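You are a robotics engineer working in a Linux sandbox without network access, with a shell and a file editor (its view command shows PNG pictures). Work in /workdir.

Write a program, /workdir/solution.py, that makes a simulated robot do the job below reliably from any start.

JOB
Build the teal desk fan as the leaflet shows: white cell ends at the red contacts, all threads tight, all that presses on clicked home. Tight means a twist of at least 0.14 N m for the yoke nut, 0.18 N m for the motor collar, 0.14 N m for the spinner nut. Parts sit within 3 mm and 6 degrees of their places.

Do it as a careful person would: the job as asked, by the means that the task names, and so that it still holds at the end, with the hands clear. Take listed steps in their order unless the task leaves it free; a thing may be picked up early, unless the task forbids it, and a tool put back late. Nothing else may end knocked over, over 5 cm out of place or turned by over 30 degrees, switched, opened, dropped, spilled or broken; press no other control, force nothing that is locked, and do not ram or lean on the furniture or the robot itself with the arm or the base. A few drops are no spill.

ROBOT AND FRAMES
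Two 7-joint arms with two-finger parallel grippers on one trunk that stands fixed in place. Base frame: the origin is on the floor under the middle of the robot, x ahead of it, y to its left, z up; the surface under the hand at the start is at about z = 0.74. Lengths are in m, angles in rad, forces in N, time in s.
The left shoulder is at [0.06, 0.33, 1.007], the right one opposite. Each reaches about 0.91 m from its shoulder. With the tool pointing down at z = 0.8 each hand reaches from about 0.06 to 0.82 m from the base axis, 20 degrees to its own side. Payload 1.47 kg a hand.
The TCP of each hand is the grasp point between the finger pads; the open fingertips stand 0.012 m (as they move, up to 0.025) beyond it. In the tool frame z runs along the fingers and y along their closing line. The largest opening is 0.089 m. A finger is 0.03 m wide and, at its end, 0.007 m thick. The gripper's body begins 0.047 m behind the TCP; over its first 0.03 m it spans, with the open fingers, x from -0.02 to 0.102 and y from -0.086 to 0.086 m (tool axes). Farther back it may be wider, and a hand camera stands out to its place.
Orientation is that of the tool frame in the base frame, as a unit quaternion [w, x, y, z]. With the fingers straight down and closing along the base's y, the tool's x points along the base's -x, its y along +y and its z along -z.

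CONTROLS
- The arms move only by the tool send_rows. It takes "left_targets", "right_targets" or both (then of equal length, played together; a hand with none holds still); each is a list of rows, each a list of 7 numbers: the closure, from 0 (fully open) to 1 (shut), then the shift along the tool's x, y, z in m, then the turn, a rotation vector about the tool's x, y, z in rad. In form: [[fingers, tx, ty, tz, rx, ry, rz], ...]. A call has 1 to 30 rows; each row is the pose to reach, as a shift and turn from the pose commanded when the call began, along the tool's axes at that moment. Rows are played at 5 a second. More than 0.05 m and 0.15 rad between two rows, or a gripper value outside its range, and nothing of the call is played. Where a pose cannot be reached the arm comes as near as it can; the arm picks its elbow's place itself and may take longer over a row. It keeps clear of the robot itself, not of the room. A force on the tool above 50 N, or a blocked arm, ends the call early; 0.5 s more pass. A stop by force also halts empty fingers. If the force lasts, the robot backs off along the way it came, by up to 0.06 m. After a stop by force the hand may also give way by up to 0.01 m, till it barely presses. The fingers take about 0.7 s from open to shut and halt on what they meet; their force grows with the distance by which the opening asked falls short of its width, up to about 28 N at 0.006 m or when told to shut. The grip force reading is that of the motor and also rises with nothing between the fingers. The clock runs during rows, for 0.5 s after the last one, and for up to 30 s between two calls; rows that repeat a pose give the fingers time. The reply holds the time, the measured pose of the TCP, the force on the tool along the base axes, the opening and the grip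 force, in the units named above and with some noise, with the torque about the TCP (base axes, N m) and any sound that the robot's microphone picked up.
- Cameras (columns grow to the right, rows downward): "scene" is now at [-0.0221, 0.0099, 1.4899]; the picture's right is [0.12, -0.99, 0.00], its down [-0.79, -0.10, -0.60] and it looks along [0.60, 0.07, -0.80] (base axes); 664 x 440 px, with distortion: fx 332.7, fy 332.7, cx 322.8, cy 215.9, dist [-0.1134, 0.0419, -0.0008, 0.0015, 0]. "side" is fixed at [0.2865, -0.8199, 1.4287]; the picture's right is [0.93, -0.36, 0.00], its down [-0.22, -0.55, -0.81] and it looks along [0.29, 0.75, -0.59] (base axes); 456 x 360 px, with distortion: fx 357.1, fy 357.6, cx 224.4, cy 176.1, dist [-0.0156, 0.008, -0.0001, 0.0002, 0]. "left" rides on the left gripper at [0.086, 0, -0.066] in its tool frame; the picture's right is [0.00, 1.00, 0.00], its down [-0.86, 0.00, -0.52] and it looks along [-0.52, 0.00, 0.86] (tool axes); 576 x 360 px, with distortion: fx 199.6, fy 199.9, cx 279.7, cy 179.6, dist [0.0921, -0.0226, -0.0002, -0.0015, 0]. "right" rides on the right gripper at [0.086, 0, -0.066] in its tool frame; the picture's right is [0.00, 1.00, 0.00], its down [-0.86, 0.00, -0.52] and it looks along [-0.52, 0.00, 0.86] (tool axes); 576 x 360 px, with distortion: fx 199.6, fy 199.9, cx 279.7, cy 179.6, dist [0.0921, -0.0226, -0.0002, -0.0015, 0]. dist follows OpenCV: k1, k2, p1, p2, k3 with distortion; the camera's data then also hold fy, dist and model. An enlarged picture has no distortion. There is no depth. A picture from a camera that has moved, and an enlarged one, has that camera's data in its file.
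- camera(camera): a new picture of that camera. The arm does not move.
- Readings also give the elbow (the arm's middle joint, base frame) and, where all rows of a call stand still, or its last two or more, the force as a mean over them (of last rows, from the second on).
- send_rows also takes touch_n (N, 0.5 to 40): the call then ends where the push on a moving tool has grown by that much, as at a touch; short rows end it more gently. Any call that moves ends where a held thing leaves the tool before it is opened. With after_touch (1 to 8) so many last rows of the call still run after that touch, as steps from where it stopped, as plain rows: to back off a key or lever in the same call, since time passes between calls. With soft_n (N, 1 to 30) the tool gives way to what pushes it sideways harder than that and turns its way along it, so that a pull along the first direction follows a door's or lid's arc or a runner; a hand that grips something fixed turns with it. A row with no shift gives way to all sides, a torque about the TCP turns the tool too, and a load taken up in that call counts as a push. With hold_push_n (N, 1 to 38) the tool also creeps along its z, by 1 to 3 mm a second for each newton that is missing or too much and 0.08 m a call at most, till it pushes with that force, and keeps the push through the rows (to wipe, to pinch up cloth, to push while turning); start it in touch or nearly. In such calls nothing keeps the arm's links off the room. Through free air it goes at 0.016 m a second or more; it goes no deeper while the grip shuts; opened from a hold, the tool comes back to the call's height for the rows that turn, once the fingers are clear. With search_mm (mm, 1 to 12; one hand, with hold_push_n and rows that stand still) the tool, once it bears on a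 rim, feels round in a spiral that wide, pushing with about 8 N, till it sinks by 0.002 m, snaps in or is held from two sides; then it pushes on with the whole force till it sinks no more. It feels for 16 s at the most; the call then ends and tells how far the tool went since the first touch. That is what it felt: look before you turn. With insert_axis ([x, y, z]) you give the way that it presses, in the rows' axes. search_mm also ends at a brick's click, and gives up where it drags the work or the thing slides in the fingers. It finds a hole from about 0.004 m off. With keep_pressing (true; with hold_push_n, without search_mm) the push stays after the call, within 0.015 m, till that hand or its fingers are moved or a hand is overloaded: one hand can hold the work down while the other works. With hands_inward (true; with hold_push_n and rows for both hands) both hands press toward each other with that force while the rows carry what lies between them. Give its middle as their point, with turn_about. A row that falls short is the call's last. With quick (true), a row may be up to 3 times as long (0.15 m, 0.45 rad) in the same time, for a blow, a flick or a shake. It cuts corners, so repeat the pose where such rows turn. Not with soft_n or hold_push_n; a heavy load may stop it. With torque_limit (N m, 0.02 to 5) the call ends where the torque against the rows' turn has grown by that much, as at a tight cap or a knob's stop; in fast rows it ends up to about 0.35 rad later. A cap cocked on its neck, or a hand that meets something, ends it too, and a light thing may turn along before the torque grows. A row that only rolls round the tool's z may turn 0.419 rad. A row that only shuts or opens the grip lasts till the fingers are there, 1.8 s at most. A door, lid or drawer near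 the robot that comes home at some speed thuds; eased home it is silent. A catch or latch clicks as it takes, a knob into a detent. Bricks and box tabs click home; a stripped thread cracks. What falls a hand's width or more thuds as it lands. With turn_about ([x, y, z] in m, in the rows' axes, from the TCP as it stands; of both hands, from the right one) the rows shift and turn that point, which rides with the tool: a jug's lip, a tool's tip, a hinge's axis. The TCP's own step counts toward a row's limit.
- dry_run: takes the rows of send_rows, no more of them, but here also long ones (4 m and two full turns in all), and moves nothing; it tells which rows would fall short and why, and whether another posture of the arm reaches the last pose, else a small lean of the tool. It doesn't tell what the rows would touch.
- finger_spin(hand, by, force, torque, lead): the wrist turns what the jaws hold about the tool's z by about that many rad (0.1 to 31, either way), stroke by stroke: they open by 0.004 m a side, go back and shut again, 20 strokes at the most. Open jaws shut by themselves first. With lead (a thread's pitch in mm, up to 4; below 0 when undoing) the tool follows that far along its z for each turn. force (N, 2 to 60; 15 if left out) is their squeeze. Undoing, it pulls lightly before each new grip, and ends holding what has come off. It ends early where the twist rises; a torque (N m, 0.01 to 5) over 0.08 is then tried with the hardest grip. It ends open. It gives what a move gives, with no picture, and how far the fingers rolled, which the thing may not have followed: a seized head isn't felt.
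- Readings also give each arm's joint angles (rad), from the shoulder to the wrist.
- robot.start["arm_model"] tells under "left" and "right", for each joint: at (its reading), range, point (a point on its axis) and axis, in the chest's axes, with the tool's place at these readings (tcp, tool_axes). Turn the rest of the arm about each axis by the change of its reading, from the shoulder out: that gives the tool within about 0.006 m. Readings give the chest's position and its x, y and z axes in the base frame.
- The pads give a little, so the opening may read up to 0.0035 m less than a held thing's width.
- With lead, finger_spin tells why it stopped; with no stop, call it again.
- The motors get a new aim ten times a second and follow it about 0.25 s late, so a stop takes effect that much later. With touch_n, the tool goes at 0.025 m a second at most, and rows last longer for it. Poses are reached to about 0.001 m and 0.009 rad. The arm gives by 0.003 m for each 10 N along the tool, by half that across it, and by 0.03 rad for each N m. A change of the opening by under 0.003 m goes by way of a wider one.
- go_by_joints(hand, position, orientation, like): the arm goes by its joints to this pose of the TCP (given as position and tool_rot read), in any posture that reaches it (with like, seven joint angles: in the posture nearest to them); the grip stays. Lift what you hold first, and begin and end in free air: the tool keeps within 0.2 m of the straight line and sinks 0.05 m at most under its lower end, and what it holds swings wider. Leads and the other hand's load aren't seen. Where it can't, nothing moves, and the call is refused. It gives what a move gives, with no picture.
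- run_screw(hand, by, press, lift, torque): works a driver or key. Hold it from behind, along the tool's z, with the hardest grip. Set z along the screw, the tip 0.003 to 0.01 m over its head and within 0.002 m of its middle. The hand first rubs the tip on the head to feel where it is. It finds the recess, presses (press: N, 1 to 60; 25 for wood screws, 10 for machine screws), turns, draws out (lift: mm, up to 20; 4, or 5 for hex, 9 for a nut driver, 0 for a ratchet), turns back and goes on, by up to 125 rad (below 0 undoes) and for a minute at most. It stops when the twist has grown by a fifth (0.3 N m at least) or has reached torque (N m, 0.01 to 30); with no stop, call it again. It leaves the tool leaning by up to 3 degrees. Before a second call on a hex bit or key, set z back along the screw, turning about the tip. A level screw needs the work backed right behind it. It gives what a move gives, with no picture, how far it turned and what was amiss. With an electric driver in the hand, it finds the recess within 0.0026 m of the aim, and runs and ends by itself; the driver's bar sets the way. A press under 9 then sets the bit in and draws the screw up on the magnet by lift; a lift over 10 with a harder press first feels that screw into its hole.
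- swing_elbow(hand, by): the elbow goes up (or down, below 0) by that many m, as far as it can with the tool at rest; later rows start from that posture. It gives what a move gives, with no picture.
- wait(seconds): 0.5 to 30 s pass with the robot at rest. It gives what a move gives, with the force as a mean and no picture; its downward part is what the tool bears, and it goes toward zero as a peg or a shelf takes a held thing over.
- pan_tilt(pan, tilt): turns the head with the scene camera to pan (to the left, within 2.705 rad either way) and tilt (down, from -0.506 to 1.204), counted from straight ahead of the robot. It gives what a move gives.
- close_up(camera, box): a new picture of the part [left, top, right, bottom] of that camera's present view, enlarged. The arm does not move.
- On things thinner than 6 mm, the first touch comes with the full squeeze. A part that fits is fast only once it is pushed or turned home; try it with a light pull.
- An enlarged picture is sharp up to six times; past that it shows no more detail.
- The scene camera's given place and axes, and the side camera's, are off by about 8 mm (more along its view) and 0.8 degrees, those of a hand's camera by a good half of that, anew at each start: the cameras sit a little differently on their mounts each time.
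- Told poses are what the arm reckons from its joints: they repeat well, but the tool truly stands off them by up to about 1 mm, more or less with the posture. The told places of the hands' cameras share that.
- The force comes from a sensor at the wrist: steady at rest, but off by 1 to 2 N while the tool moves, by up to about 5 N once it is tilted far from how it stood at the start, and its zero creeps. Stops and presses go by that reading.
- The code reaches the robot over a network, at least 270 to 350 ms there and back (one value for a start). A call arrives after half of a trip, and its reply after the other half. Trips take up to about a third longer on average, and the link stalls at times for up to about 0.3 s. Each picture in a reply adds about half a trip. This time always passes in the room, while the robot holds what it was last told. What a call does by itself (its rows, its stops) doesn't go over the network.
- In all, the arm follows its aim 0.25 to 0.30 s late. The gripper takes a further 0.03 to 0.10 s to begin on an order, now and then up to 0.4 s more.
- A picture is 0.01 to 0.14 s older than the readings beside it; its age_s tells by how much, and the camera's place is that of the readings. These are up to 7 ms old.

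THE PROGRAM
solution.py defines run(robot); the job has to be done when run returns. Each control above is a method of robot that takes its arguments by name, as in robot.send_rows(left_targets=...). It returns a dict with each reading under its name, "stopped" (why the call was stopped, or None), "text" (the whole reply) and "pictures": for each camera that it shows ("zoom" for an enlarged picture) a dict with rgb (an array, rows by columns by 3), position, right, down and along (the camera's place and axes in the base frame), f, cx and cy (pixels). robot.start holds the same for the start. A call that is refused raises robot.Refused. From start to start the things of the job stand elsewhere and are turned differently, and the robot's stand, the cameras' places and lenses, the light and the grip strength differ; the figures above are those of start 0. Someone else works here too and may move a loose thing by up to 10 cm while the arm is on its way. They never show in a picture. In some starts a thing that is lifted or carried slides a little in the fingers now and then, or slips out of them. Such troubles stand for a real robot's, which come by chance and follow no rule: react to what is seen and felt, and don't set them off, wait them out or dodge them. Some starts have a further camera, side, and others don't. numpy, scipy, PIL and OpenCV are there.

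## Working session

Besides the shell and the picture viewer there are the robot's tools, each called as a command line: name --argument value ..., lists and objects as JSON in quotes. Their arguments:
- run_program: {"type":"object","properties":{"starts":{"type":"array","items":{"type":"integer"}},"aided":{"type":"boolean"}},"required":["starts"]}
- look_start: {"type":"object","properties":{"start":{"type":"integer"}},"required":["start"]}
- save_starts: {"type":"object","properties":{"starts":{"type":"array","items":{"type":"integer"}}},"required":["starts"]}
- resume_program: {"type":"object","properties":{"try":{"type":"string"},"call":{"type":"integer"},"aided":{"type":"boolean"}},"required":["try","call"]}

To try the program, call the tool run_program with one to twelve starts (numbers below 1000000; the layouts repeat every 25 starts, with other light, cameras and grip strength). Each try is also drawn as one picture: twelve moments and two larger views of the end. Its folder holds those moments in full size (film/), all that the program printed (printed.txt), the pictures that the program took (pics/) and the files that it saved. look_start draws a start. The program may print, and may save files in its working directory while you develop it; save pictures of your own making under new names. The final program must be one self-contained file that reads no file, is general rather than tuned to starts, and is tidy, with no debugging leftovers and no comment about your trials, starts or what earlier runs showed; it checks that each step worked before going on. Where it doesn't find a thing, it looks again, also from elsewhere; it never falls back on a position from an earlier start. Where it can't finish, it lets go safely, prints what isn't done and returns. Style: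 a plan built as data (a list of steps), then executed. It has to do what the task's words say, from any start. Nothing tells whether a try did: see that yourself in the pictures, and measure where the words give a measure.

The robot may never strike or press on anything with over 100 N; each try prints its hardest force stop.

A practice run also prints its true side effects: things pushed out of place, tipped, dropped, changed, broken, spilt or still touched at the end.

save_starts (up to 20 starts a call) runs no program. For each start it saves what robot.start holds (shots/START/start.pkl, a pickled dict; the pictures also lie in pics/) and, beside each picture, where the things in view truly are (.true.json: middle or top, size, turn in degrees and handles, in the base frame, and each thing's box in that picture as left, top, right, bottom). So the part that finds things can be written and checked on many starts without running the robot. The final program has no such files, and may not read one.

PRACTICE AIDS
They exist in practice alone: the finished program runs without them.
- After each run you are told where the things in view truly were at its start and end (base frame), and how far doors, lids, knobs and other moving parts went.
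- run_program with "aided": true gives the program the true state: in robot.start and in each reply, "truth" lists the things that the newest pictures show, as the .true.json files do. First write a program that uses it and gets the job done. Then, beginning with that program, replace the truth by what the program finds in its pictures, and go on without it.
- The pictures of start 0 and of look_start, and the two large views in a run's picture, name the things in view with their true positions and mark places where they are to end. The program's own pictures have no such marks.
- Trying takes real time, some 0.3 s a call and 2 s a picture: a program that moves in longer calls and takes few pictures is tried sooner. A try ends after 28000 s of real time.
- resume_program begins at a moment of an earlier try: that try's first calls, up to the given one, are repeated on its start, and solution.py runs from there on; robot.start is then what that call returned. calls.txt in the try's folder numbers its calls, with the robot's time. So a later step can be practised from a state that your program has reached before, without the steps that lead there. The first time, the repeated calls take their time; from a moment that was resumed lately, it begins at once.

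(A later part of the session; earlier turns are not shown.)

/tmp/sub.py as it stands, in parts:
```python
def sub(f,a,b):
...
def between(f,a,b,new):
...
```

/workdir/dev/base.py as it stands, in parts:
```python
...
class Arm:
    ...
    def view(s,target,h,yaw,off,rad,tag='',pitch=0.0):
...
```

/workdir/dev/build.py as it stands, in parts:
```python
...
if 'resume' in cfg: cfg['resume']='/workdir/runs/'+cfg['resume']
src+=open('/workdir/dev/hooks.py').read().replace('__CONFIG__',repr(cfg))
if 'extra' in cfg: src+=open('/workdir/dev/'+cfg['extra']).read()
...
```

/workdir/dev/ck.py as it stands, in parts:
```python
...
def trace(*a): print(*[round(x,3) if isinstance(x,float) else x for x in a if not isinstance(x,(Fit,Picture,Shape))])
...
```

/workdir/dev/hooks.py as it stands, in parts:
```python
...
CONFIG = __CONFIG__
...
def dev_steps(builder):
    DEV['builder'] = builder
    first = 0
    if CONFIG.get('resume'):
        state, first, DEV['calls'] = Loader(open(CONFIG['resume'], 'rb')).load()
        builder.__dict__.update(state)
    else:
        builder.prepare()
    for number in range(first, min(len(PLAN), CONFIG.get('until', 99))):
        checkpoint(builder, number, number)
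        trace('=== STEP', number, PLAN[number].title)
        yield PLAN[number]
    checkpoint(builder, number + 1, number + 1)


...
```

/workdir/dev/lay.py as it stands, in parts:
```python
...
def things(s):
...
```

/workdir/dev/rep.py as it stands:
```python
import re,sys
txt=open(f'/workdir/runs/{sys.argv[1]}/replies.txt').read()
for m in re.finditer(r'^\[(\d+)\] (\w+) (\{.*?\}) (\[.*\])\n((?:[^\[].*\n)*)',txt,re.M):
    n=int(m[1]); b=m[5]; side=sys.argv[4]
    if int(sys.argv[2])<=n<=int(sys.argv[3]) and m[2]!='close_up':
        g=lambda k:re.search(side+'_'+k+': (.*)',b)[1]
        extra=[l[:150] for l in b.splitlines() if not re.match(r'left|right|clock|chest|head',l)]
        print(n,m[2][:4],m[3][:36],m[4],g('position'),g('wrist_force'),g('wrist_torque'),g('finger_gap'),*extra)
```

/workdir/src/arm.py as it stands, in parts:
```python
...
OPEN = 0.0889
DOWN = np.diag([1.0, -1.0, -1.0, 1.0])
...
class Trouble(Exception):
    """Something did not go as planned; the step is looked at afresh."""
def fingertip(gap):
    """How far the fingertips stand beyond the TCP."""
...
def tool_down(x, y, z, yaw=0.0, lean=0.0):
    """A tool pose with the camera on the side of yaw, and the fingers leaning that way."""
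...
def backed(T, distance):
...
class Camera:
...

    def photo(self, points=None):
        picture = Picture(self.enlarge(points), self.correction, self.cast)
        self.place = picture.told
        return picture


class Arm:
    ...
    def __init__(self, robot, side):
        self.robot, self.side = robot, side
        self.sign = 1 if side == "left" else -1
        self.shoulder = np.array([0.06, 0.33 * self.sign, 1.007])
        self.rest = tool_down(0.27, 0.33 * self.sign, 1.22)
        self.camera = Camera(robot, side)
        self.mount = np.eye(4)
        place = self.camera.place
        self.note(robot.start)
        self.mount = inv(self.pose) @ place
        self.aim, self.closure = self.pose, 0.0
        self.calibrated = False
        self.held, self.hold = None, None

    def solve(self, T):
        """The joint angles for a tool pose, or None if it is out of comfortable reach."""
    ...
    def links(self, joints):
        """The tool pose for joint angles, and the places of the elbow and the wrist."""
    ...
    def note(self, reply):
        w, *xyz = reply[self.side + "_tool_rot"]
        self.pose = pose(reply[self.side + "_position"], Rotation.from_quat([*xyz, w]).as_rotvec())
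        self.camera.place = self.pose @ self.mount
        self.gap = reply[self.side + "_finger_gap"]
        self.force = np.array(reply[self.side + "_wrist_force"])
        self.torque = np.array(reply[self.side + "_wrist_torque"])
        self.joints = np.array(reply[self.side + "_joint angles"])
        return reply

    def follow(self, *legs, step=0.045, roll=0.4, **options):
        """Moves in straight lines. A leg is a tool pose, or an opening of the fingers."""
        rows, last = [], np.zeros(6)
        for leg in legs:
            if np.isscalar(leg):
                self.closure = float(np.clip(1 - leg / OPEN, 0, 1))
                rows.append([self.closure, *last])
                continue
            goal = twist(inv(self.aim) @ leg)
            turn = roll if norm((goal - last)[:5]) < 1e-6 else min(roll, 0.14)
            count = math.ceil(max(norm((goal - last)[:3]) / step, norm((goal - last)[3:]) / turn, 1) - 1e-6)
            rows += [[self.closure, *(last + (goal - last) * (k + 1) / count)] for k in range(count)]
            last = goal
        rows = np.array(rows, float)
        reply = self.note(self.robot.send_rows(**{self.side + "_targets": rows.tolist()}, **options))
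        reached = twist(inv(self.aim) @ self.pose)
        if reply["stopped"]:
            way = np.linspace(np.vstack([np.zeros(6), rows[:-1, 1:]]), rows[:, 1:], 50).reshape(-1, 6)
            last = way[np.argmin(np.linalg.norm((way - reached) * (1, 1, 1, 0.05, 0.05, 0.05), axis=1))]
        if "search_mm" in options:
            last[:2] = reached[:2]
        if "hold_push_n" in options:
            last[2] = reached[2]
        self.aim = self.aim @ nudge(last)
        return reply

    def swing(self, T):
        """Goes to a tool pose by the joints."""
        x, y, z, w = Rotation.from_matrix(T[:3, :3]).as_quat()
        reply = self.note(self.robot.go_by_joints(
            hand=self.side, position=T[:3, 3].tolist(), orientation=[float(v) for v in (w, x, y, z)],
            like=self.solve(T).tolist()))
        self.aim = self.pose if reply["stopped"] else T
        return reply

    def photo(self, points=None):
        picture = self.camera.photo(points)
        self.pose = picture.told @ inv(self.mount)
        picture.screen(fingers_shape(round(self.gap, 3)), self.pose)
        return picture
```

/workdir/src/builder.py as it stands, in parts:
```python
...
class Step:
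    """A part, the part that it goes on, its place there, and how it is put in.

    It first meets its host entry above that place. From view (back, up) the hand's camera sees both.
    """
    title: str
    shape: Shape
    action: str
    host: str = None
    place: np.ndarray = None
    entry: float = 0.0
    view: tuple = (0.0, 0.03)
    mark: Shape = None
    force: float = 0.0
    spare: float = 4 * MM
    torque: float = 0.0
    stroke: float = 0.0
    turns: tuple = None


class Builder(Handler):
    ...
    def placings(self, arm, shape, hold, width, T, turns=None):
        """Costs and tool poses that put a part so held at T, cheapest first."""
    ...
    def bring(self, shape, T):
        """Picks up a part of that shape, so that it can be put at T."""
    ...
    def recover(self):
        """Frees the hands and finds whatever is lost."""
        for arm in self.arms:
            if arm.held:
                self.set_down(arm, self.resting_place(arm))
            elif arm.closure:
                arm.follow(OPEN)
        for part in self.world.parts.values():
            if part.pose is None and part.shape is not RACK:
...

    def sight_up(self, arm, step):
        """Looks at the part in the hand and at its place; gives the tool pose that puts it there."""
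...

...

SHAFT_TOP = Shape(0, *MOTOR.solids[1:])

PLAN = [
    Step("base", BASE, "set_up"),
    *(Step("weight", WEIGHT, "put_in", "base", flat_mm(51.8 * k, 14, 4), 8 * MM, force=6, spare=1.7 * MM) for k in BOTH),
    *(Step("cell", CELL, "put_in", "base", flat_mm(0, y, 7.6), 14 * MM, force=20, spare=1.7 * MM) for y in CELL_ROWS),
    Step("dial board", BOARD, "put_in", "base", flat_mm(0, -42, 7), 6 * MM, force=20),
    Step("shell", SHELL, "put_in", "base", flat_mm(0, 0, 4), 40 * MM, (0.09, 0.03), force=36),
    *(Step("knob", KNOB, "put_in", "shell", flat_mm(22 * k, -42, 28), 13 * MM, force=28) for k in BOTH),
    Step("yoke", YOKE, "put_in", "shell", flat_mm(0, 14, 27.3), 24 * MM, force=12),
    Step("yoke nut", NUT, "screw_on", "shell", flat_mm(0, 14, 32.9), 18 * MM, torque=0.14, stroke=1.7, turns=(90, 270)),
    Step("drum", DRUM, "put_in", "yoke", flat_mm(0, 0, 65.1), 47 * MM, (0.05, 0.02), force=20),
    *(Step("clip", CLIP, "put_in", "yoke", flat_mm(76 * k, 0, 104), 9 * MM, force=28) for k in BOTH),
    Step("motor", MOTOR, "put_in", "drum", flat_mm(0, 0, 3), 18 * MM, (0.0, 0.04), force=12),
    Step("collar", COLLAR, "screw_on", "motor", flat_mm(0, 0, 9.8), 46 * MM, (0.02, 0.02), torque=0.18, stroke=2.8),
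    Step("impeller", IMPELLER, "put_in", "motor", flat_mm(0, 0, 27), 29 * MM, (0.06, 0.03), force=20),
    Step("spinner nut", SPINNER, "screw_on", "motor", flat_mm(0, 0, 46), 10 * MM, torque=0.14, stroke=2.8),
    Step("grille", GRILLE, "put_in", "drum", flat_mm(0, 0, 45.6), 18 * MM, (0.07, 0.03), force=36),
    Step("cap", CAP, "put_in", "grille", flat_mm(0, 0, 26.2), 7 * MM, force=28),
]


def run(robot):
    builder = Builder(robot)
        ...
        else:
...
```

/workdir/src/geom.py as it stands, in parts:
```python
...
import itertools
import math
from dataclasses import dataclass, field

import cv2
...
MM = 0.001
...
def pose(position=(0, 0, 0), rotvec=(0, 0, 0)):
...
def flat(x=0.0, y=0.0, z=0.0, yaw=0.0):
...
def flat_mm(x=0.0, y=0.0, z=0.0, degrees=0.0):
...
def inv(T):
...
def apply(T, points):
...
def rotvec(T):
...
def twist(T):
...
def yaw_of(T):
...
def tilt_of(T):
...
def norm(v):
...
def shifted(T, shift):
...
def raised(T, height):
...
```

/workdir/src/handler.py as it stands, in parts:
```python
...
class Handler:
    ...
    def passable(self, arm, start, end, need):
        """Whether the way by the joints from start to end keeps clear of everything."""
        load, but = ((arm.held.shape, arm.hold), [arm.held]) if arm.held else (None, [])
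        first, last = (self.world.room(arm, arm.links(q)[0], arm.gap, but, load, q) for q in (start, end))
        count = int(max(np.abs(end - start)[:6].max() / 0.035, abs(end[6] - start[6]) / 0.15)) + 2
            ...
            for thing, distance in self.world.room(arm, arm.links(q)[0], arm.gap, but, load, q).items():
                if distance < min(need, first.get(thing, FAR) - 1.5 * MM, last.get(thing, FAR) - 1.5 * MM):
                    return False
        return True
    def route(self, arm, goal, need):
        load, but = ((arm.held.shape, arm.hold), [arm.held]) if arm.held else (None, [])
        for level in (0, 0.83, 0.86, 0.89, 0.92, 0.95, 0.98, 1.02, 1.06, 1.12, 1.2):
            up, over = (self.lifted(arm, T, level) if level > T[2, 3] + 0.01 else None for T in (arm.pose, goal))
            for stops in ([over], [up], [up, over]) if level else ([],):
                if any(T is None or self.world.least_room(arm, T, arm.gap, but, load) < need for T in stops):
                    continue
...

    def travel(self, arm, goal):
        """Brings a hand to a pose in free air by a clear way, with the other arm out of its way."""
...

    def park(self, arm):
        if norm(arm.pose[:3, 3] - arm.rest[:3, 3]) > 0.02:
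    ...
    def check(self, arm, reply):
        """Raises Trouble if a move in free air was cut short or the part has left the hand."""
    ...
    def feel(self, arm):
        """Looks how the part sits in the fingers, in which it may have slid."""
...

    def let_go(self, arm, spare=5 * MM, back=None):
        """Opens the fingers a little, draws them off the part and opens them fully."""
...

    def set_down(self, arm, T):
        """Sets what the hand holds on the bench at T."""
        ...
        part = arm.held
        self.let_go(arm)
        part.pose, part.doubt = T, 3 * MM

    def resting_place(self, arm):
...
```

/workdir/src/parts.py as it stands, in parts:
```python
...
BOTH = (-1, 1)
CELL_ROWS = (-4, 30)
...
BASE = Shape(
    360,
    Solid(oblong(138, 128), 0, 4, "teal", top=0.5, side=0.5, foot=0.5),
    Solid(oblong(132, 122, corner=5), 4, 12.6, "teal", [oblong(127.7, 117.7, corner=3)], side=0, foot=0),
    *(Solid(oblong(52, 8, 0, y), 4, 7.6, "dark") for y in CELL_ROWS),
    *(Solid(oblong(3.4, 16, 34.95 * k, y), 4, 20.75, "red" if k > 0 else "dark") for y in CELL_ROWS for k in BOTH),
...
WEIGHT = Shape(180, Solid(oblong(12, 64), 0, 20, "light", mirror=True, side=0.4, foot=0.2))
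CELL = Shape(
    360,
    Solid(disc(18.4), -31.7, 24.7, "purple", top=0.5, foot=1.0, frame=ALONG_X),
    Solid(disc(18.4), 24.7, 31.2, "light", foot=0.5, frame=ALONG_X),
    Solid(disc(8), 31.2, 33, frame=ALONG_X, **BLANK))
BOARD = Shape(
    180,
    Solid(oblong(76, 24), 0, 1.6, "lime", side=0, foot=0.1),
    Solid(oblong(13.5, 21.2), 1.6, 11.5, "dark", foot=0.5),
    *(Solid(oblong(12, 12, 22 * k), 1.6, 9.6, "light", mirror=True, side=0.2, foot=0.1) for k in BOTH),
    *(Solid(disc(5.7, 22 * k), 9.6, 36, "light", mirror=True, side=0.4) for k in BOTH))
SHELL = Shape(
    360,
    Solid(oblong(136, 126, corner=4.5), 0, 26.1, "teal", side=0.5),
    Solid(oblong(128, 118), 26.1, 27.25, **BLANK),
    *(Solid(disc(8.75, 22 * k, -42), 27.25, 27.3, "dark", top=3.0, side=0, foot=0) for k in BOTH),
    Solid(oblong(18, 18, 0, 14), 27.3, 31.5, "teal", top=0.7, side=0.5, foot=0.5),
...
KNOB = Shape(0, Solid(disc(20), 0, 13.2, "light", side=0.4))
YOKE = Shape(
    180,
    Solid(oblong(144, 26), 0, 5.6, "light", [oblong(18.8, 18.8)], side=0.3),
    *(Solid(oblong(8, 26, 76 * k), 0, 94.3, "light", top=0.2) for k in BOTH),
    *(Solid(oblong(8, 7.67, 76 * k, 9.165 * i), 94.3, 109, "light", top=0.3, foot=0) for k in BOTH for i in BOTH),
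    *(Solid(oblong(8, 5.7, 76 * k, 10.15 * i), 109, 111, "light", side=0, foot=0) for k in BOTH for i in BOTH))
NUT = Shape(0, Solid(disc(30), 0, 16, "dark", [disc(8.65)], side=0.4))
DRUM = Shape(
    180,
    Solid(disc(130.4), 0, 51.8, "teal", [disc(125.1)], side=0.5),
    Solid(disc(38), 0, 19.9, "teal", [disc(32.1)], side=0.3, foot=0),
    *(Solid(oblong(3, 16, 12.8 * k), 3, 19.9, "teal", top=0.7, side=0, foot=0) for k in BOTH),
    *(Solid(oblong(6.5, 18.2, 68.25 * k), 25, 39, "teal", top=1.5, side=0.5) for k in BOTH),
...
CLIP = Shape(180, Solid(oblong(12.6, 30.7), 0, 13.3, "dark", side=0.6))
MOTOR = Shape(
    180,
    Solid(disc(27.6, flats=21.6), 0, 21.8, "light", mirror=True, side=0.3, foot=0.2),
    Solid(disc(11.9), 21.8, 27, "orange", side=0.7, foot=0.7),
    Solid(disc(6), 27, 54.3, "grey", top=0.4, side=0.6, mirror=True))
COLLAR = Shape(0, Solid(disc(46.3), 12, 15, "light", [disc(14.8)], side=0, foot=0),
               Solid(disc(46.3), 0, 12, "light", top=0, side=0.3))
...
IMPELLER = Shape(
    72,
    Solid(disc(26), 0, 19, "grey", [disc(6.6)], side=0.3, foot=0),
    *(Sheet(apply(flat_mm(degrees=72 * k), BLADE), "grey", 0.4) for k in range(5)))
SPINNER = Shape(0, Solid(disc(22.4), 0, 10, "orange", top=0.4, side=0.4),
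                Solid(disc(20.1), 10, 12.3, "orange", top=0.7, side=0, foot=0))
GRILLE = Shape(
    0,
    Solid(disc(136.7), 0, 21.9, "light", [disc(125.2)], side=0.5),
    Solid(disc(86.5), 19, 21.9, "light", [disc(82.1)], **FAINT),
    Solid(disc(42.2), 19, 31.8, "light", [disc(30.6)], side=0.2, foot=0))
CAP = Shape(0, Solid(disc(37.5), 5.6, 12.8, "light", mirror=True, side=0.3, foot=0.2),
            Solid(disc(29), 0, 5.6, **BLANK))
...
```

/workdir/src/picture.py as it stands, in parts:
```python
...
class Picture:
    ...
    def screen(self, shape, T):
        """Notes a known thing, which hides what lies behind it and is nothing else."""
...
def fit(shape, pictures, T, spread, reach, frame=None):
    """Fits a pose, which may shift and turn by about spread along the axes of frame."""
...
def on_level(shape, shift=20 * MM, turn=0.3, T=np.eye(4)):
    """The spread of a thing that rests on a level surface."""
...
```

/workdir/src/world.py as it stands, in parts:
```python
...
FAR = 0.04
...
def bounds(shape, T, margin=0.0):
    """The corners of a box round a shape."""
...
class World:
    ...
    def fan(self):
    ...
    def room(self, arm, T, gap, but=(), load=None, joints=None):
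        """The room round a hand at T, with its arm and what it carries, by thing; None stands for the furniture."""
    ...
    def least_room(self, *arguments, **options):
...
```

```bash
cd /workdir/runs; grep -l "left the tool" */replies.txt; for f in $(grep -l "left the tool" */replies.txt); do r=$(dirname $f); n=$(awk '/^\[[0-9]+\]/{c=$1} /left the tool/{print c; exit}' $f | tr -d '[]'); echo "== $r call $n"; awk -v a=$((n-4)) -v b=$n '/^\[[0-9]+\]/{c=substr($1,2)+0; if(c>=a&&c<=b)print substr($0,1,170); next} c>=a&&c<=b&&/clock|_position|stopped|heard|finger_gap/{printf "%s | ", substr($0,1,120); if(/right_finger_gap/)print ""}' $f; echo; done
```

```text
009_start3/replies.txt
010_start4/replies.txt
== 009_start3 call 48
[44] send_rows {} [(2, [0.1001, -0.0013, 0.0011, 0.027, 0.0, 0.0, 0.0221])]
clock: 96.8 | left_position: [0.3984, -0.1137, 0.7887] | left_finger_gap: 0.0802 | right_position: [0.27, -0.33, 1.2201] | right_finger_gap: 0.0889 | 
[45] send_rows {'touch_n': 7} [(1, [0.1001, 0.0, 0.0, 0.0175, 0.0, 0.0, 0.0])]
clock: 98.4 | left_position: [0.3988, -0.1133, 0.7703] | left_finger_gap: 0.0802 | right_position: [0.2701, -0.33, 1.2201] | right_finger_gap: 0.0889 | 
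[46] send_rows {} [(1, [1.0, 0.0, 0.0, 0.0, 0.0, 0.0, 0.0])]
clock: 100.2 | left_position: [0.3987, -0.1134, 0.7706] | left_finger_gap: 0.0638 | right_position: [0.2701, -0.33, 1.2201] | right_finger_gap: 0.0889 | 
[47] send_rows {} [(1, [1.0, 0.0, 0.0, -0.025, 0.0, 0.0, 0.0])]
clock: 101.4 | left_position: [0.3984, -0.1125, 0.795] | left_finger_gap: 0.0638 | right_position: [0.2701, -0.3301, 1.2201] | right_finger_gap: 0.0889 | 
[48] go_by_joints {'hand': 'left', 'position': [0.31384623822684077, 0.06280410510840614, 0.8125991630482102], 'orientation': [0.00115559420859921, -0.7069400283490939, 0
clock: 103.7 | left_position: [0.3141, 0.063, 0.8129] | left_finger_gap: 0.0 | right_position: [0.2701, -0.3301, 1.2201] | right_finger_gap: 0.0889 | 
stopped (left hand): the held thing left the tool; the commanded pose is now the measured one | 
== 010_start4 call 37
[33] close_up {'camera': 'right', 'box': [11, 48, 555, 315]} []
[34] send_rows {'touch_n': 7} [(1, [0.0, 0.0, 0.0, 0.0162, 0.0, 0.0, 0.0])]
clock: 83.2 | left_position: [0.2701, 0.3299, 1.22] | left_finger_gap: 0.0888 | right_position: [0.5913, -0.009, 0.77] | right_finger_gap: 0.0888 | 
[35] send_rows {} [(1, [1.0, 0.0, 0.0, 0.0, 0.0, 0.0, 0.0])]
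clock: 85.2 | left_position: [0.27, 0.3299, 1.22] | left_finger_gap: 0.0888 | right_position: [0.591, -0.0089, 0.7703] | right_finger_gap: 0.0732 | 
[36] send_rows {} [(1, [1.0, 0.0, 0.0, -0.025, 0.0, 0.0, 0.0])]
clock: 86.5 | left_position: [0.2701, 0.3299, 1.22] | left_finger_gap: 0.0888 | right_position: [0.5911, -0.0092, 0.7949] | right_finger_gap: 0.0732 | 
[37] go_by_joints {'hand': 'right', 'position': [0.4955347245403817, -0.03006736441040901, 0.83], 'orientation': [-0.000999869886420315, 0.9999992125141925, 0.00075834885
clock: 88.9 | left_position: [0.2701, 0.3299, 1.22] | left_finger_gap: 0.0888 | right_position: [0.4954, -0.0303, 0.8301] | right_finger_gap: 0.0 | 
stopped (right hand): the held thing left the tool; the commanded pose is now the measured one | 
```

```bash
cd /workdir/runs; grep -H TROUBLE 00[89]*/log.txt 010*/log.txt | cut -c1-150; grep -c "left the tool" 00[89]*/replies.txt 010*/replies.txt; ls ../dev/rep.py; cd ../dev; python rep.py 010_start4 170 180 left | cut -c1-260;  python rep.py 010_start4 170 180 right | cut -c1-260
```

```text
010_start1/log.txt:[442 755s] TROUBLE the impeller cannot be taken up 
010_start1/log.txt:[494 822s] TROUBLE the impeller cannot be taken up 
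010_start1/log.txt:[546 890s] TROUBLE the impeller cannot be taken up 
010_start1/log.txt:[598 958s] TROUBLE the impeller cannot be taken up 
010_start1/log.txt:[650 1025s] TROUBLE the impeller cannot be taken up 
010_start3/log.txt:[49 104s] TROUBLE the base is no longer under the hand 
010_start3/log.txt:[51 105s] TROUBLE the base is not where it was seen 
010_start4/log.txt:[37 89s] TROUBLE the base has slipped out of the fingers 
010_start4/log.txt:[172 287s] TROUBLE the knob2 has slipped out of the fingers 
010_start4/log.txt:[216 348s] TROUBLE the knob2 has toppled 
010_start4/log.txt:[216 348s] TROUBLE the knob2 has toppled 
010_start4/log.txt:[216 348s] TROUBLE the knob2 has toppled 
010_start4/log.txt:[216 348s] TROUBLE the knob2 has toppled 
010_start4/log.txt:[216 348s] TROUBLE the knob2 has toppled 
008_start0/replies.txt:0
008_start1/replies.txt:0
008_start3/replies.txt:0
008_start4/replies.txt:0
009_start0/replies.txt:0
009_start1/replies.txt:0
009_start3/replies.txt:1
009_start4/replies.txt:0
010_start0/replies.txt:0
010_start1/replies.txt:0
010_start3/replies.txt:0
010_start4/replies.txt:1
../dev/rep.py
170 send {} [(1, [1.0, 0.0, 0.0, -0.025, 0.0, 0.0, 0.0])] [0.2702, 0.3302, 1.22] [0.4, 0.2, -0.4] [-0.05, 0.07, 0.01] 0.0888
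171 go_b {'hand': 'right', 'position': [0.635 [] [0.2702, 0.3302, 1.22] [0.4, 0.4, -0.3] [-0.07, 0.07, 0.0] 0.0888
172 go_b {'hand': 'right', 'position': [0.460 [] [0.2702, 0.3301, 1.22] [0.4, 0.3, -0.3] [-0.05, 0.06, 0.0] 0.0888
173 send {} [(1, [0.0, 0.0, 0.0, 0.0, 0.0, 0.0, 0.0])] [0.2702, 0.3301, 1.22] [0.4, 0.3, -0.3] [-0.04, 0.05, -0.01] 0.0888
174 go_b {'hand': 'right', 'position': [0.27, [] [0.2702, 0.33, 1.22] [0.2, 0.0, -0.2] [-0.01, 0.04, 0.01] 0.0888
170 send {} [(1, [1.0, 0.0, 0.0, -0.025, 0.0, 0.0, 0.0])] [0.6351, -0.3022, 0.7932] [-0.3, -0.3, 0.1] [0.05, -0.04, -0.02] 0.02
171 go_b {'hand': 'right', 'position': [0.635 [] [0.6347, -0.3025, 0.8303] [-0.2, -0.2, 0.0] [0.03, -0.03, 0.0] 0.02
172 go_b {'hand': 'right', 'position': [0.460 [] [0.4611, -0.0055, 0.8454] [-0.5, -0.3, -0.1] [0.04, -0.07, 0.0] 0.0048
173 send {} [(1, [0.0, 0.0, 0.0, 0.0, 0.0, 0.0, 0.0])] [0.4601, -0.0041, 0.845] [-0.3, -0.3, 0.0] [0.04, -0.03, 0.0] 0.0888
174 go_b {'hand': 'right', 'position': [0.27, [] [0.2699, -0.3298, 1.2204] [-0.3, -0.2, -0.1] [0.05, -0.05, 0.01] 0.0888
```

```bash
cd /workdir/src; cat ../dev/sub.py; PYTHONPATH=../dev python - <<'EOF'
from sub import *
# arm: sounds, refusals
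sub('arm.py','''        self.joints = np.array(reply[self.side + "_joint angles"])
        return reply
''','''        self.joints = np.array(reply[self.side + "_joint angles"])
        for line in reply.get("text", "").splitlines():
            if line.startswith("heard"):
                self.sounds += re.findall("snap|pop|crack", line)
        return reply
''')
sub('arm.py','''        self.mount = np.eye(4)
        place''','''        self.mount, self.sounds = np.eye(4), []
        place''')
sub('geom.py','import math\n','import math\nimport re\n')
sub('arm.py','''        if "search_mm" in options:
            last[:2] = reached[:2]
        if "hold_push_n" in options:
            last[2] = reached[2]
''','')
between('arm.py','    def swing(self, T):','    def photo(self, points=None):\n        picture = self.camera','''    def swing(self, T):
        """Goes to a tool pose by the joints, or in rows along the same way where the robot declines that."""
        x, y, z, w = Rotation.from_matrix(T[:3, :3]).as_quat()
        joints = self.solve(T)
        try:
            reply = self.note(self.robot.go_by_joints(
                hand=self.side, position=T[:3, 3].tolist(), orientation=[float(v) for v in (w, x, y, z)],
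                like=joints.tolist()))
        except self.robot.Refused:
            trace("REFUSED", self.joints, joints)
            way = np.linspace(self.joints, joints, int(np.abs(joints - self.joints).max() / 0.3) + 2)
            for stop in [self.links(q)[0] for q in way[1:-1]] + [T]:
                reply = self.follow(stop)
                if reply["stopped"]:
                    break
            return reply
        self.aim = self.pose if reply["stopped"] else T
        return reply

''')
EOF
grep -n "Refused" -B3 -A6 ../runs/010_start3/printed.txt | tail -30; tail -3 ../runs/010_start3/replies.txt; grep -n "^\[38[0-9]\]" ../runs/010_start3/replies.txt | cut -c1-400 | tail -3
```

```text
def sub(f,a,b):
    s=open(f).read(); assert s.count(a)==1,(f,a,s.count(a)); open(f,'w').write(s.replace(a,b))
def between(f,a,b,new):
    s=open(f).read(); assert s.count(a)==1,(f,a,s.count(a)); i=s.index(a); j=s.index(b,i) if b else len(s); open(f,'w').write(s[:i]+new+s[j:])
24-           ~~~~~~~~~~~~^^
27:Refused: it found no way there; nothing moved
28-
29-calls 389 real 1018 cpu 82
chest position: [-0.0, 0.0001, 1.007]
chest axes: [[1.0, 0.0, 0.0], [0.0, 1.0, 0.0], [0.0, 0.0, 1.0]]
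head pan, tilt: [0.0, 0.901]
6339:[386] send_rows {} [(1, [1.0, 0.0, 0.0, 0.0, 0.0, 0.0, 0.0])]
6363:[387] send_rows {} [(1, [1.0, 0.02, 0.0, -0.015, 0.0, 0.0, 0.0])]
6385:[388] go_by_joints {'hand': 'left', 'position': [0.5203459665058571, 0.1618093518220022, 1.2], 'orientation': [0.07756706546254186, 0.8811131657970173, -0.15598175810788587, 0.4396505777913421], 'like': [0.3506453726653227, -0.5342633798658425, 0.0, 2.3222988262153796, -0.001538054033253437, 0.4279905120045584, 0.0012992317177642704]} []
```

```bash
cd /workdir/src; PYTHONPATH=../dev python - <<'EOF'
from sub import *
sub('handler.py','''                if distance < min(need, first.get(thing, FAR) - 1.5 * MM, last.get(thing, FAR) - 1.5 * MM):
''','''                if distance < max(0, min(need, first.get(thing, FAR) - 1.5 * MM, last.get(thing, FAR) - 1.5 * MM)):
''')
between('handler.py','    def travel(self, arm, goal):','    def park(self','''    def room_now(self, arm, T, gap=None):
        load, but = ((arm.held.shape, arm.hold), [arm.held]) if arm.held else (None, [])
        return self.world.least_room(arm, T, gap or arm.gap, but, load)

    def draw_clear(self, arm):
        """Lifts a hand straight up from between things."""
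        heights = np.arange(0, 0.14, 0.015)
        height = next((h for h in heights if self.room_now(arm, raised(arm.aim, h)) > 8 * MM), 0)
        if height:
            self.check(arm, arm.follow(raised(arm.aim, height)))

    def open_up(self, arm):
        """Opens an empty hand fully if there is room."""
        if not arm.held and arm.closure and self.room_now(arm, arm.pose, OPEN) > 8 * MM:
            arm.follow(OPEN)

    def travel(self, arm, goal):
        """Brings a hand to a pose in free air by a clear way, with the other arm out of its way."""
        for other in self.arms:
            if other is not arm and goal is not arm.rest:
                self.park(other)
        if arm.solve(goal) is None:
            raise Trouble(f"the {arm.side} arm cannot reach its next place")
        self.draw_clear(arm)
        stops = self.route(arm, goal, 0.02) or self.route(arm, goal, 0.008)
        if not stops:
            raise Trouble(f"the {arm.side} arm has no clear way")
        for T in stops:
            self.check(arm, arm.swing(T))
        self.open_up(arm)

''')
sub('handler.py','''        load, but = ((arm.held.shape, arm.hold), [arm.held]) if arm.held else (None, [])
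        for level in''','''        for level in''')
sub('handler.py','self.world.least_room(arm, T, arm.gap, but, load) < need','self.room_now(arm, T) < need')
between('handler.py','    def let_go(self','    def set_down','''    def let_go(self, arm, T, spare=5 * MM):
        """Opens the fingers a little and draws them off the part, which is left at T."""
        part, arm.held = arm.held, None
        part.pose, part.doubt, part.pixel = T, 0.0, None
        back = fingertip(arm.width) - apply(arm.hold, part.shape.corners)[:, 2].min() + 0.025
        self.check(arm, arm.follow(min(OPEN, arm.width + 2 * spare), backed(arm.aim, back)))
        self.open_up(arm)

''')
sub('handler.py','''        self.let_go(arm)
        part.pose, part.doubt = T, 3 * MM
''','''        self.let_go(arm, T)
        part.doubt = 3 * MM
''')
between('builder.py','    def sight_up(self','SHAFT_TOP =','''    def locate(self, part, picture, mark=None, held=None):
        """Fits a fitted part's place on its level, where the other parts of the fan may hide it."""
        picture, mark = copy.copy(picture), mark or part.shape
        picture.screens, picture.taken = list(picture.screens), picture.taken.copy()
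        for other in self.world.fan():
            if other is not part:
                picture.screen(other.shape, other.pose)
        sight = fit(mark, [picture], part.pose, on_level(mark, 2 * MM, 0.02), 2.5 * MM)
        trace("locate", part.name, sight.agreement, sight.share, sight.values * 1000, sight, picture, mark)
        return sight

    def sight_up(self, arm, step):
        """Looks at the part in the hand and at its place; gives the part's pose at that place."""
        part, host = arm.held, self.world.parts[step.host]
        like = self.placings(arm, part.shape, arm.hold, arm.width, host.pose @ step.place, step.turns)[0][1]
        place = inv(host.pose) @ like
        self.travel(arm, like @ inv(arm.hold) @ pose((-step.view[0], 0, -step.entry - step.view[1])))
        self.feel(arm)
        picture = arm.photo(bounds(step.mark or host.shape, host.pose, 8 * MM))
        picture.screen(part.shape, arm.pose @ arm.hold)
        sight = self.locate(host, picture, step.mark)
        change = sight.pose @ inv(host.pose)
        for other in self.world.fan():
            other.pose = change @ other.pose
        return host.pose @ place

    def lower(self, arm, step, goal, height):
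        """Lowers the part until it is that high above its place or bears on something; gives the force in free air."""
        self.check(arm, arm.follow(raised(goal, step.entry + 0.6 * step.view[1]), raised(goal, step.entry + 4 * MM)))
        free = arm.force[2]
        arm.sounds.clear()
        slowing = [raised(goal, height + k * MM) for k in (3.5, 2, 1, 0) if height + k * MM < step.entry + 4 * MM]
        reply = arm.follow(*slowing, touch_n=3, step=2 * MM)
        trace("lower", (arm.pose - goal)[:3, 3] * 1000, arm.force, arm.sounds, reply["stopped"])
        return free

    def press(self, arm, goal, force, free, click=False):
        """Presses down little by little, up to a force or a click; gives the height above the goal."""
        for _ in range(60):
            height = (arm.pose - goal)[2, 3]
            if arm.force[2] - free > force or height < -SEATED or click and "snap" in arm.sounds and height < SEATED:
                break
            self.check(arm, arm.follow(raised(arm.aim, -0.7 * MM - 0.1 * MM * max(0, arm.force[2] - free))))
            trace("press", (arm.aim - goal)[2, 3] * 1000, (arm.pose - goal)[:3, 3] * 1000, arm.force, arm.sounds)
        return height

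    def ease(self, arm):
        """Takes the push off the tool."""
        return raised(arm.aim, (arm.pose - arm.aim)[2, 3])

    def finish(self, arm, step, T):
        """Lets go of the part at T and looks that it has stayed there."""
        part = arm.held
        arm.follow(self.ease(arm))
        part.fitted = True
        self.let_go(arm, T, step.spare)
        sight = self.locate(part, arm.photo(bounds(part.shape, T, 15 * MM)))
        trace("after", part.name, twist(inv(self.world.parts[step.host].pose) @ sight.pose) * 1000, arm.sounds)
        if sight.agreement > 0.5:
            part.pose = sight.pose

    def put_in(self, step):
        """Lays a part into its place, and presses it until it clicks if it is one that does."""
        arm = self.bring(step.shape, self.world.parts[step.host].pose @ step.place)
        for miss in MISSES:
            T = self.sight_up(arm, step)
            goal = shifted(T @ inv(arm.hold), miss)
            free = self.lower(arm, step, goal, 2.2 * MM)
            height = self.press(arm, goal, step.force, free, step.click)
            if abs(height) < SEATED and ("snap" in arm.sounds or not step.click):
                return self.finish(arm, step, T)
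            trace("NOT HOME", height * 1000)
            self.check(arm, arm.follow(raised(goal, step.entry + 0.6 * step.view[1])))
        raise Trouble(f"the {arm.held.name} does not go home")

    def stroke(self, arm, T, angle, **options):
        """Turns the part at T about its axis."""
        tool = arm.aim
        axis = pose(np.r_[T[:2, 3], 0])
        if norm((T - tool)[:2, 3]) < 0.1 * MM and tilt_of(tool @ DOWN) < 1e-4:
            legs = [tool @ flat(yaw=angle)]
        else:
            legs = [axis @ flat(yaw=-part) @ inv(axis) @ tool for part in np.linspace(0, angle, int(abs(angle) / 0.13) + 2)[1:]]
        return arm.follow(*legs, **options)

    def screw_on(self, step):
        """Runs a nut down its thread, stroke by stroke, and tightens it."""
        arm = self.bring(step.shape, self.world.parts[step.host].pose @ step.place)
        T = self.sight_up(arm, step) @ flat(yaw=step.stroke / 2)
        goal = T @ inv(arm.hold)
        free = self.lower(arm, step, goal, step.start + 2.2 * MM)
        height = self.press(arm, goal, 3, free)
        upright = tool_down(*T[:2, 3], goal[2, 3], yaw_of(goal))
        for k in range(int((step.start / PITCH + 3) * 2 * math.pi / step.stroke)):
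            before = arm.pose[2, 3]
            reply = self.stroke(arm, T, step.stroke, torque_limit=0.1)
            height += arm.pose[2, 3] - before
            trace("stroke", k, height * 1000, (arm.pose - upright)[:3, 3] * 1000, rotvec(inv(upright) @ arm.pose)[2], arm.force, arm.torque, arm.gap * 1000, arm.sounds, reply["stopped"])
            eased = self.ease(arm)
            arm.follow(eased, arm.width + 8 * MM, raised(upright, (eased - upright)[2, 3]) @ flat(yaw=rotvec(inv(upright) @ eased)[2]), raised(upright, height), 0.0)
            before = arm.pose[2, 3]
            arm.follow(raised(arm.aim, -1.5 * MM))
            height += arm.pose[2, 3] - before
            if reply["stopped"]:
                break
        self.press(arm, goal, 7, free)
        for k in range(int(step.stroke / 0.1)):
            arm.follow(arm.aim @ flat(yaw=0.1))
            trace("tighten", (arm.pose - upright)[:3, 3] * 1000, rotvec(inv(upright) @ arm.pose)[2], arm.force, arm.torque, arm.gap * 1000, arm.sounds)
            if arm.torque[2] > step.torque + CONFIG.get("over", 10) / 100:
                break
        self.finish(arm, step, T)


SEATED = 3 * MM
PITCH = 2 * MM
MISSES = [np.array([x, y, 0]) * MM for x, y in ((0, 0), (0, 0), (1, 0), (-1, 0), (0, 1), (0, -1))]

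''')
between('builder.py','PLAN = [','def run(','''PLAN = [
    Step("base", BASE, "set_up"),
    *(Step("weight", WEIGHT, "put_in", "base", flat_mm(51.8 * k, 14, 4), 8 * MM, spare=1.7 * MM) for k in BOTH),
    *(Step("cell", CELL, "put_in", "base", flat_mm(0, y, 7.6), 14 * MM, force=22, click=True, spare=1.7 * MM) for y in CELL_ROWS),
    Step("dial board", BOARD, "put_in", "base", flat_mm(0, -42, 8), 6 * MM, force=14, click=True),
    Step("shell", SHELL, "put_in", "base", flat_mm(0, 0, 7), 37 * MM, (0.09, 0.03), force=14, click=True),
    *(Step("knob", KNOB, "put_in", "shell", flat_mm(22 * k, -42, 28), 13 * MM, force=6, click=True) for k in BOTH),
    Step("yoke", YOKE, "put_in", "shell", flat_mm(0, 14, 27.3), 24 * MM),
    Step("yoke nut", NUT, "screw_on", "shell", flat_mm(0, 14, 32.9), 18 * MM, torque=0.14, stroke=1.7, start=8 * MM, turns=(90, 270)),
    Step("drum", DRUM, "put_in", "yoke", flat_mm(0, 0, 65.8), 47 * MM, (0.05, 0.02)),
    *(Step("clip", CLIP, "put_in", "yoke", flat_mm(76 * k, 0, 105.5), 9 * MM, force=10, click=True) for k in BOTH),
    Step("motor", MOTOR, "put_in", "drum", flat_mm(0, 0, 3.5), 18 * MM, (0.0, 0.04), force=10, click=True),
    Step("collar", COLLAR, "screw_on", "motor", flat_mm(0, 0, 9.8), 46 * MM, (0.02, 0.02), torque=0.18, stroke=2.8, start=6.5 * MM),
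    Step("impeller", IMPELLER, "put_in", "motor", flat_mm(0, 0, 27.5), 29 * MM, (0.06, 0.03)),
    Step("spinner nut", SPINNER, "screw_on", "motor", flat_mm(0, 0, 46.5), 10 * MM, torque=0.14, stroke=2.8, start=5.5 * MM),
    Step("grille", GRILLE, "put_in", "drum", flat_mm(0, 0, 47.5), 18 * MM, (0.07, 0.03), force=14, click=True),
    Step("cap", CAP, "put_in", "grille", flat_mm(0, 0, 26.2), 7 * MM, force=10, click=True),
]


''')
sub('builder.py','''    force: float = 0.0
''','''    force: float = 2.5
    click: bool = False
    start: float = 0.0
''')
sub('builder.py','''            elif arm.closure:
                arm.follow(OPEN)
''','''            self.open_up(arm)
''')
EOF
cd ../dev; python - <<'EOF'
import re
s=open('hooks.py').read()
s=s.replace("        builder.__dict__.update(state)\n","        builder.__dict__.update(state)\n        for arm in builder.arms:\n            arm.sounds = []\n")
open('hooks.py','w').write(s)
EOF
python build.py resume=010_start0/ck_7.pkl
```

```text
(no output)
```

```bash
cd /workdir/src; PYTHONPATH=../dev python - <<'EOF'
from sub import *
sub('builder.py','''            eased = self.ease(arm)
            arm.follow(eased, arm.width + 8 * MM, raised(upright, (eased - upright)[2, 3]) @ flat(yaw=rotvec(inv(upright) @ eased)[2]), raised(upright, height), 0.0)
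''','''            again = raised(upright, height)
            arm.follow(self.ease(arm), arm.width + 8 * MM, again @ flat(yaw=yaw_of(inv(again) @ arm.aim)), again, 0.0)
''')
EOF
cd ../dev; python build.py resume=010_start0/ck_5.pkl
```

```text
(no output)
```

resume_program --try "010_start0" --call 144 --aided true

```text
start 0: the program ran to its end; ended at 1228 s after 719 calls; force stops 0; side effects: df motor is still touched; picture: runs/013_start0/film.png
truly, at the start (base frame, m): desk fan base middle [0.594, -0.018, 0.75], turned -94.0 degrees; steel weight middle [0.637, -0.136, 0.75], turned -124.0 degrees; steel weight middle [0.579, -0.302, 0.75], turned 80.0 degrees; fan yoke middle [0.866, -0.342, 0.795], turned -89.0 degrees; fan drum middle [0.697, 0.224, 0.766], turned 176.0 degrees; fan motor middle [0.71, -0.287, 0.767], turned -166.0 degrees; desk fan impeller middle [0.517, 0.428, 0.749], turned 20.0 degrees; fan cell middle [0.632, -0.239, 0.755], turned -171.0 degrees; fan cell middle [0.406, -0.198, 0.749], turned -156.0 degrees; dial board middle [0.432, -0.3, 0.758], turned -84.0 degrees; base shell middle [0.483, 0.202, 0.765], turned 8.0 degrees; control knob middle [0.517, -0.174, 0.747], turned 124.0 degrees; control knob middle [0.762, -0.014, 0.747], turned -97.0 degrees; yoke nut middle [0.706, -0.148, 0.748], turned 92.0 degrees; pivot clip middle [0.749, -0.223, 0.747], turned 104.0 degrees; pivot clip middle [0.745, -0.356, 0.747], turned 61.0 degrees
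truly, at the end (base frame, m): desk fan base middle [0.414, -0.001, 0.75], turned -91.0 degrees; steel weight middle [0.428, -0.053, 0.754], turned -92.0 degrees; steel weight middle [0.43, 0.05, 0.754], turned 89.0 degrees; fan yoke middle [0.429, -0.002, 0.829], turned -91.0 degrees; fan drum middle [0.429, -0.001, 0.866], turned -91.0 degrees; fan motor middle [0.432, 0.261, 0.925], turned -91.0 degrees; desk fan impeller middle [0.517, 0.428, 0.749], turned 20.0 degrees; fan cell middle [0.444, -0.002, 0.757], turned -91.0 degrees; fan cell middle [0.41, -0.001, 0.757], turned -91.0 degrees; dial board middle [0.372, 0.0, 0.766], turned -91.0 degrees; base shell middle [0.414, -0.001, 0.772], turned -91.0 degrees; control knob middle [0.373, 0.022, 0.782], turned 108.0 degrees; control knob middle [0.372, -0.022, 0.782], turned -128.0 degrees; yoke nut middle [0.428, -0.001, 0.788], turned 124.0 degrees; pivot clip middle [0.43, 0.074, 0.887], turned -91.0 degrees; pivot clip middle [0.427, -0.078, 0.887], turned 89.0 degrees
motor: the motor does not go home
motor: the motor does not go home
motor: the motor does not go home
Traceback (most recent call last):
  File "solution.py", line 2075, in run
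    _run(DEV['robot'])
    ~~~~^^^^^^^^^^^^^^
  File "solution.py", line 1959, in run
    getattr(builder, step.action)(step)
    ~~~~~~~~~~~~~~~~~~~~~~~~~~~~~^^^^^^
  File "solution.py", line 1880, in put_in
    free = self.lower(arm, step, goal, 2.2 * MM)
  File "solution.py", line 1845, in lower
    reply = arm.follow(*slowing, touch_n=3, step=2 * MM)
  File "solution.py", line 958, in follow
    reply = self.note(self.robot.send_rows(**{self.side + "_targets": rows.tolist()}, **options))
                      ~~~~~~~~~~~~~~~~~~~~^^^^^^^^^^^^^^^^^^^^^^^^^^^^^^^^^^^^^^^^^^^^^^^^^^^^^^
  File "solution.py", line 2014, in call
    reply = getattr(self.robot, name)(**kw)
Refused: Expecting ',' delimiter: line 1 column 200001 (char 200000)

calls 863 real 1362 cpu 21
```

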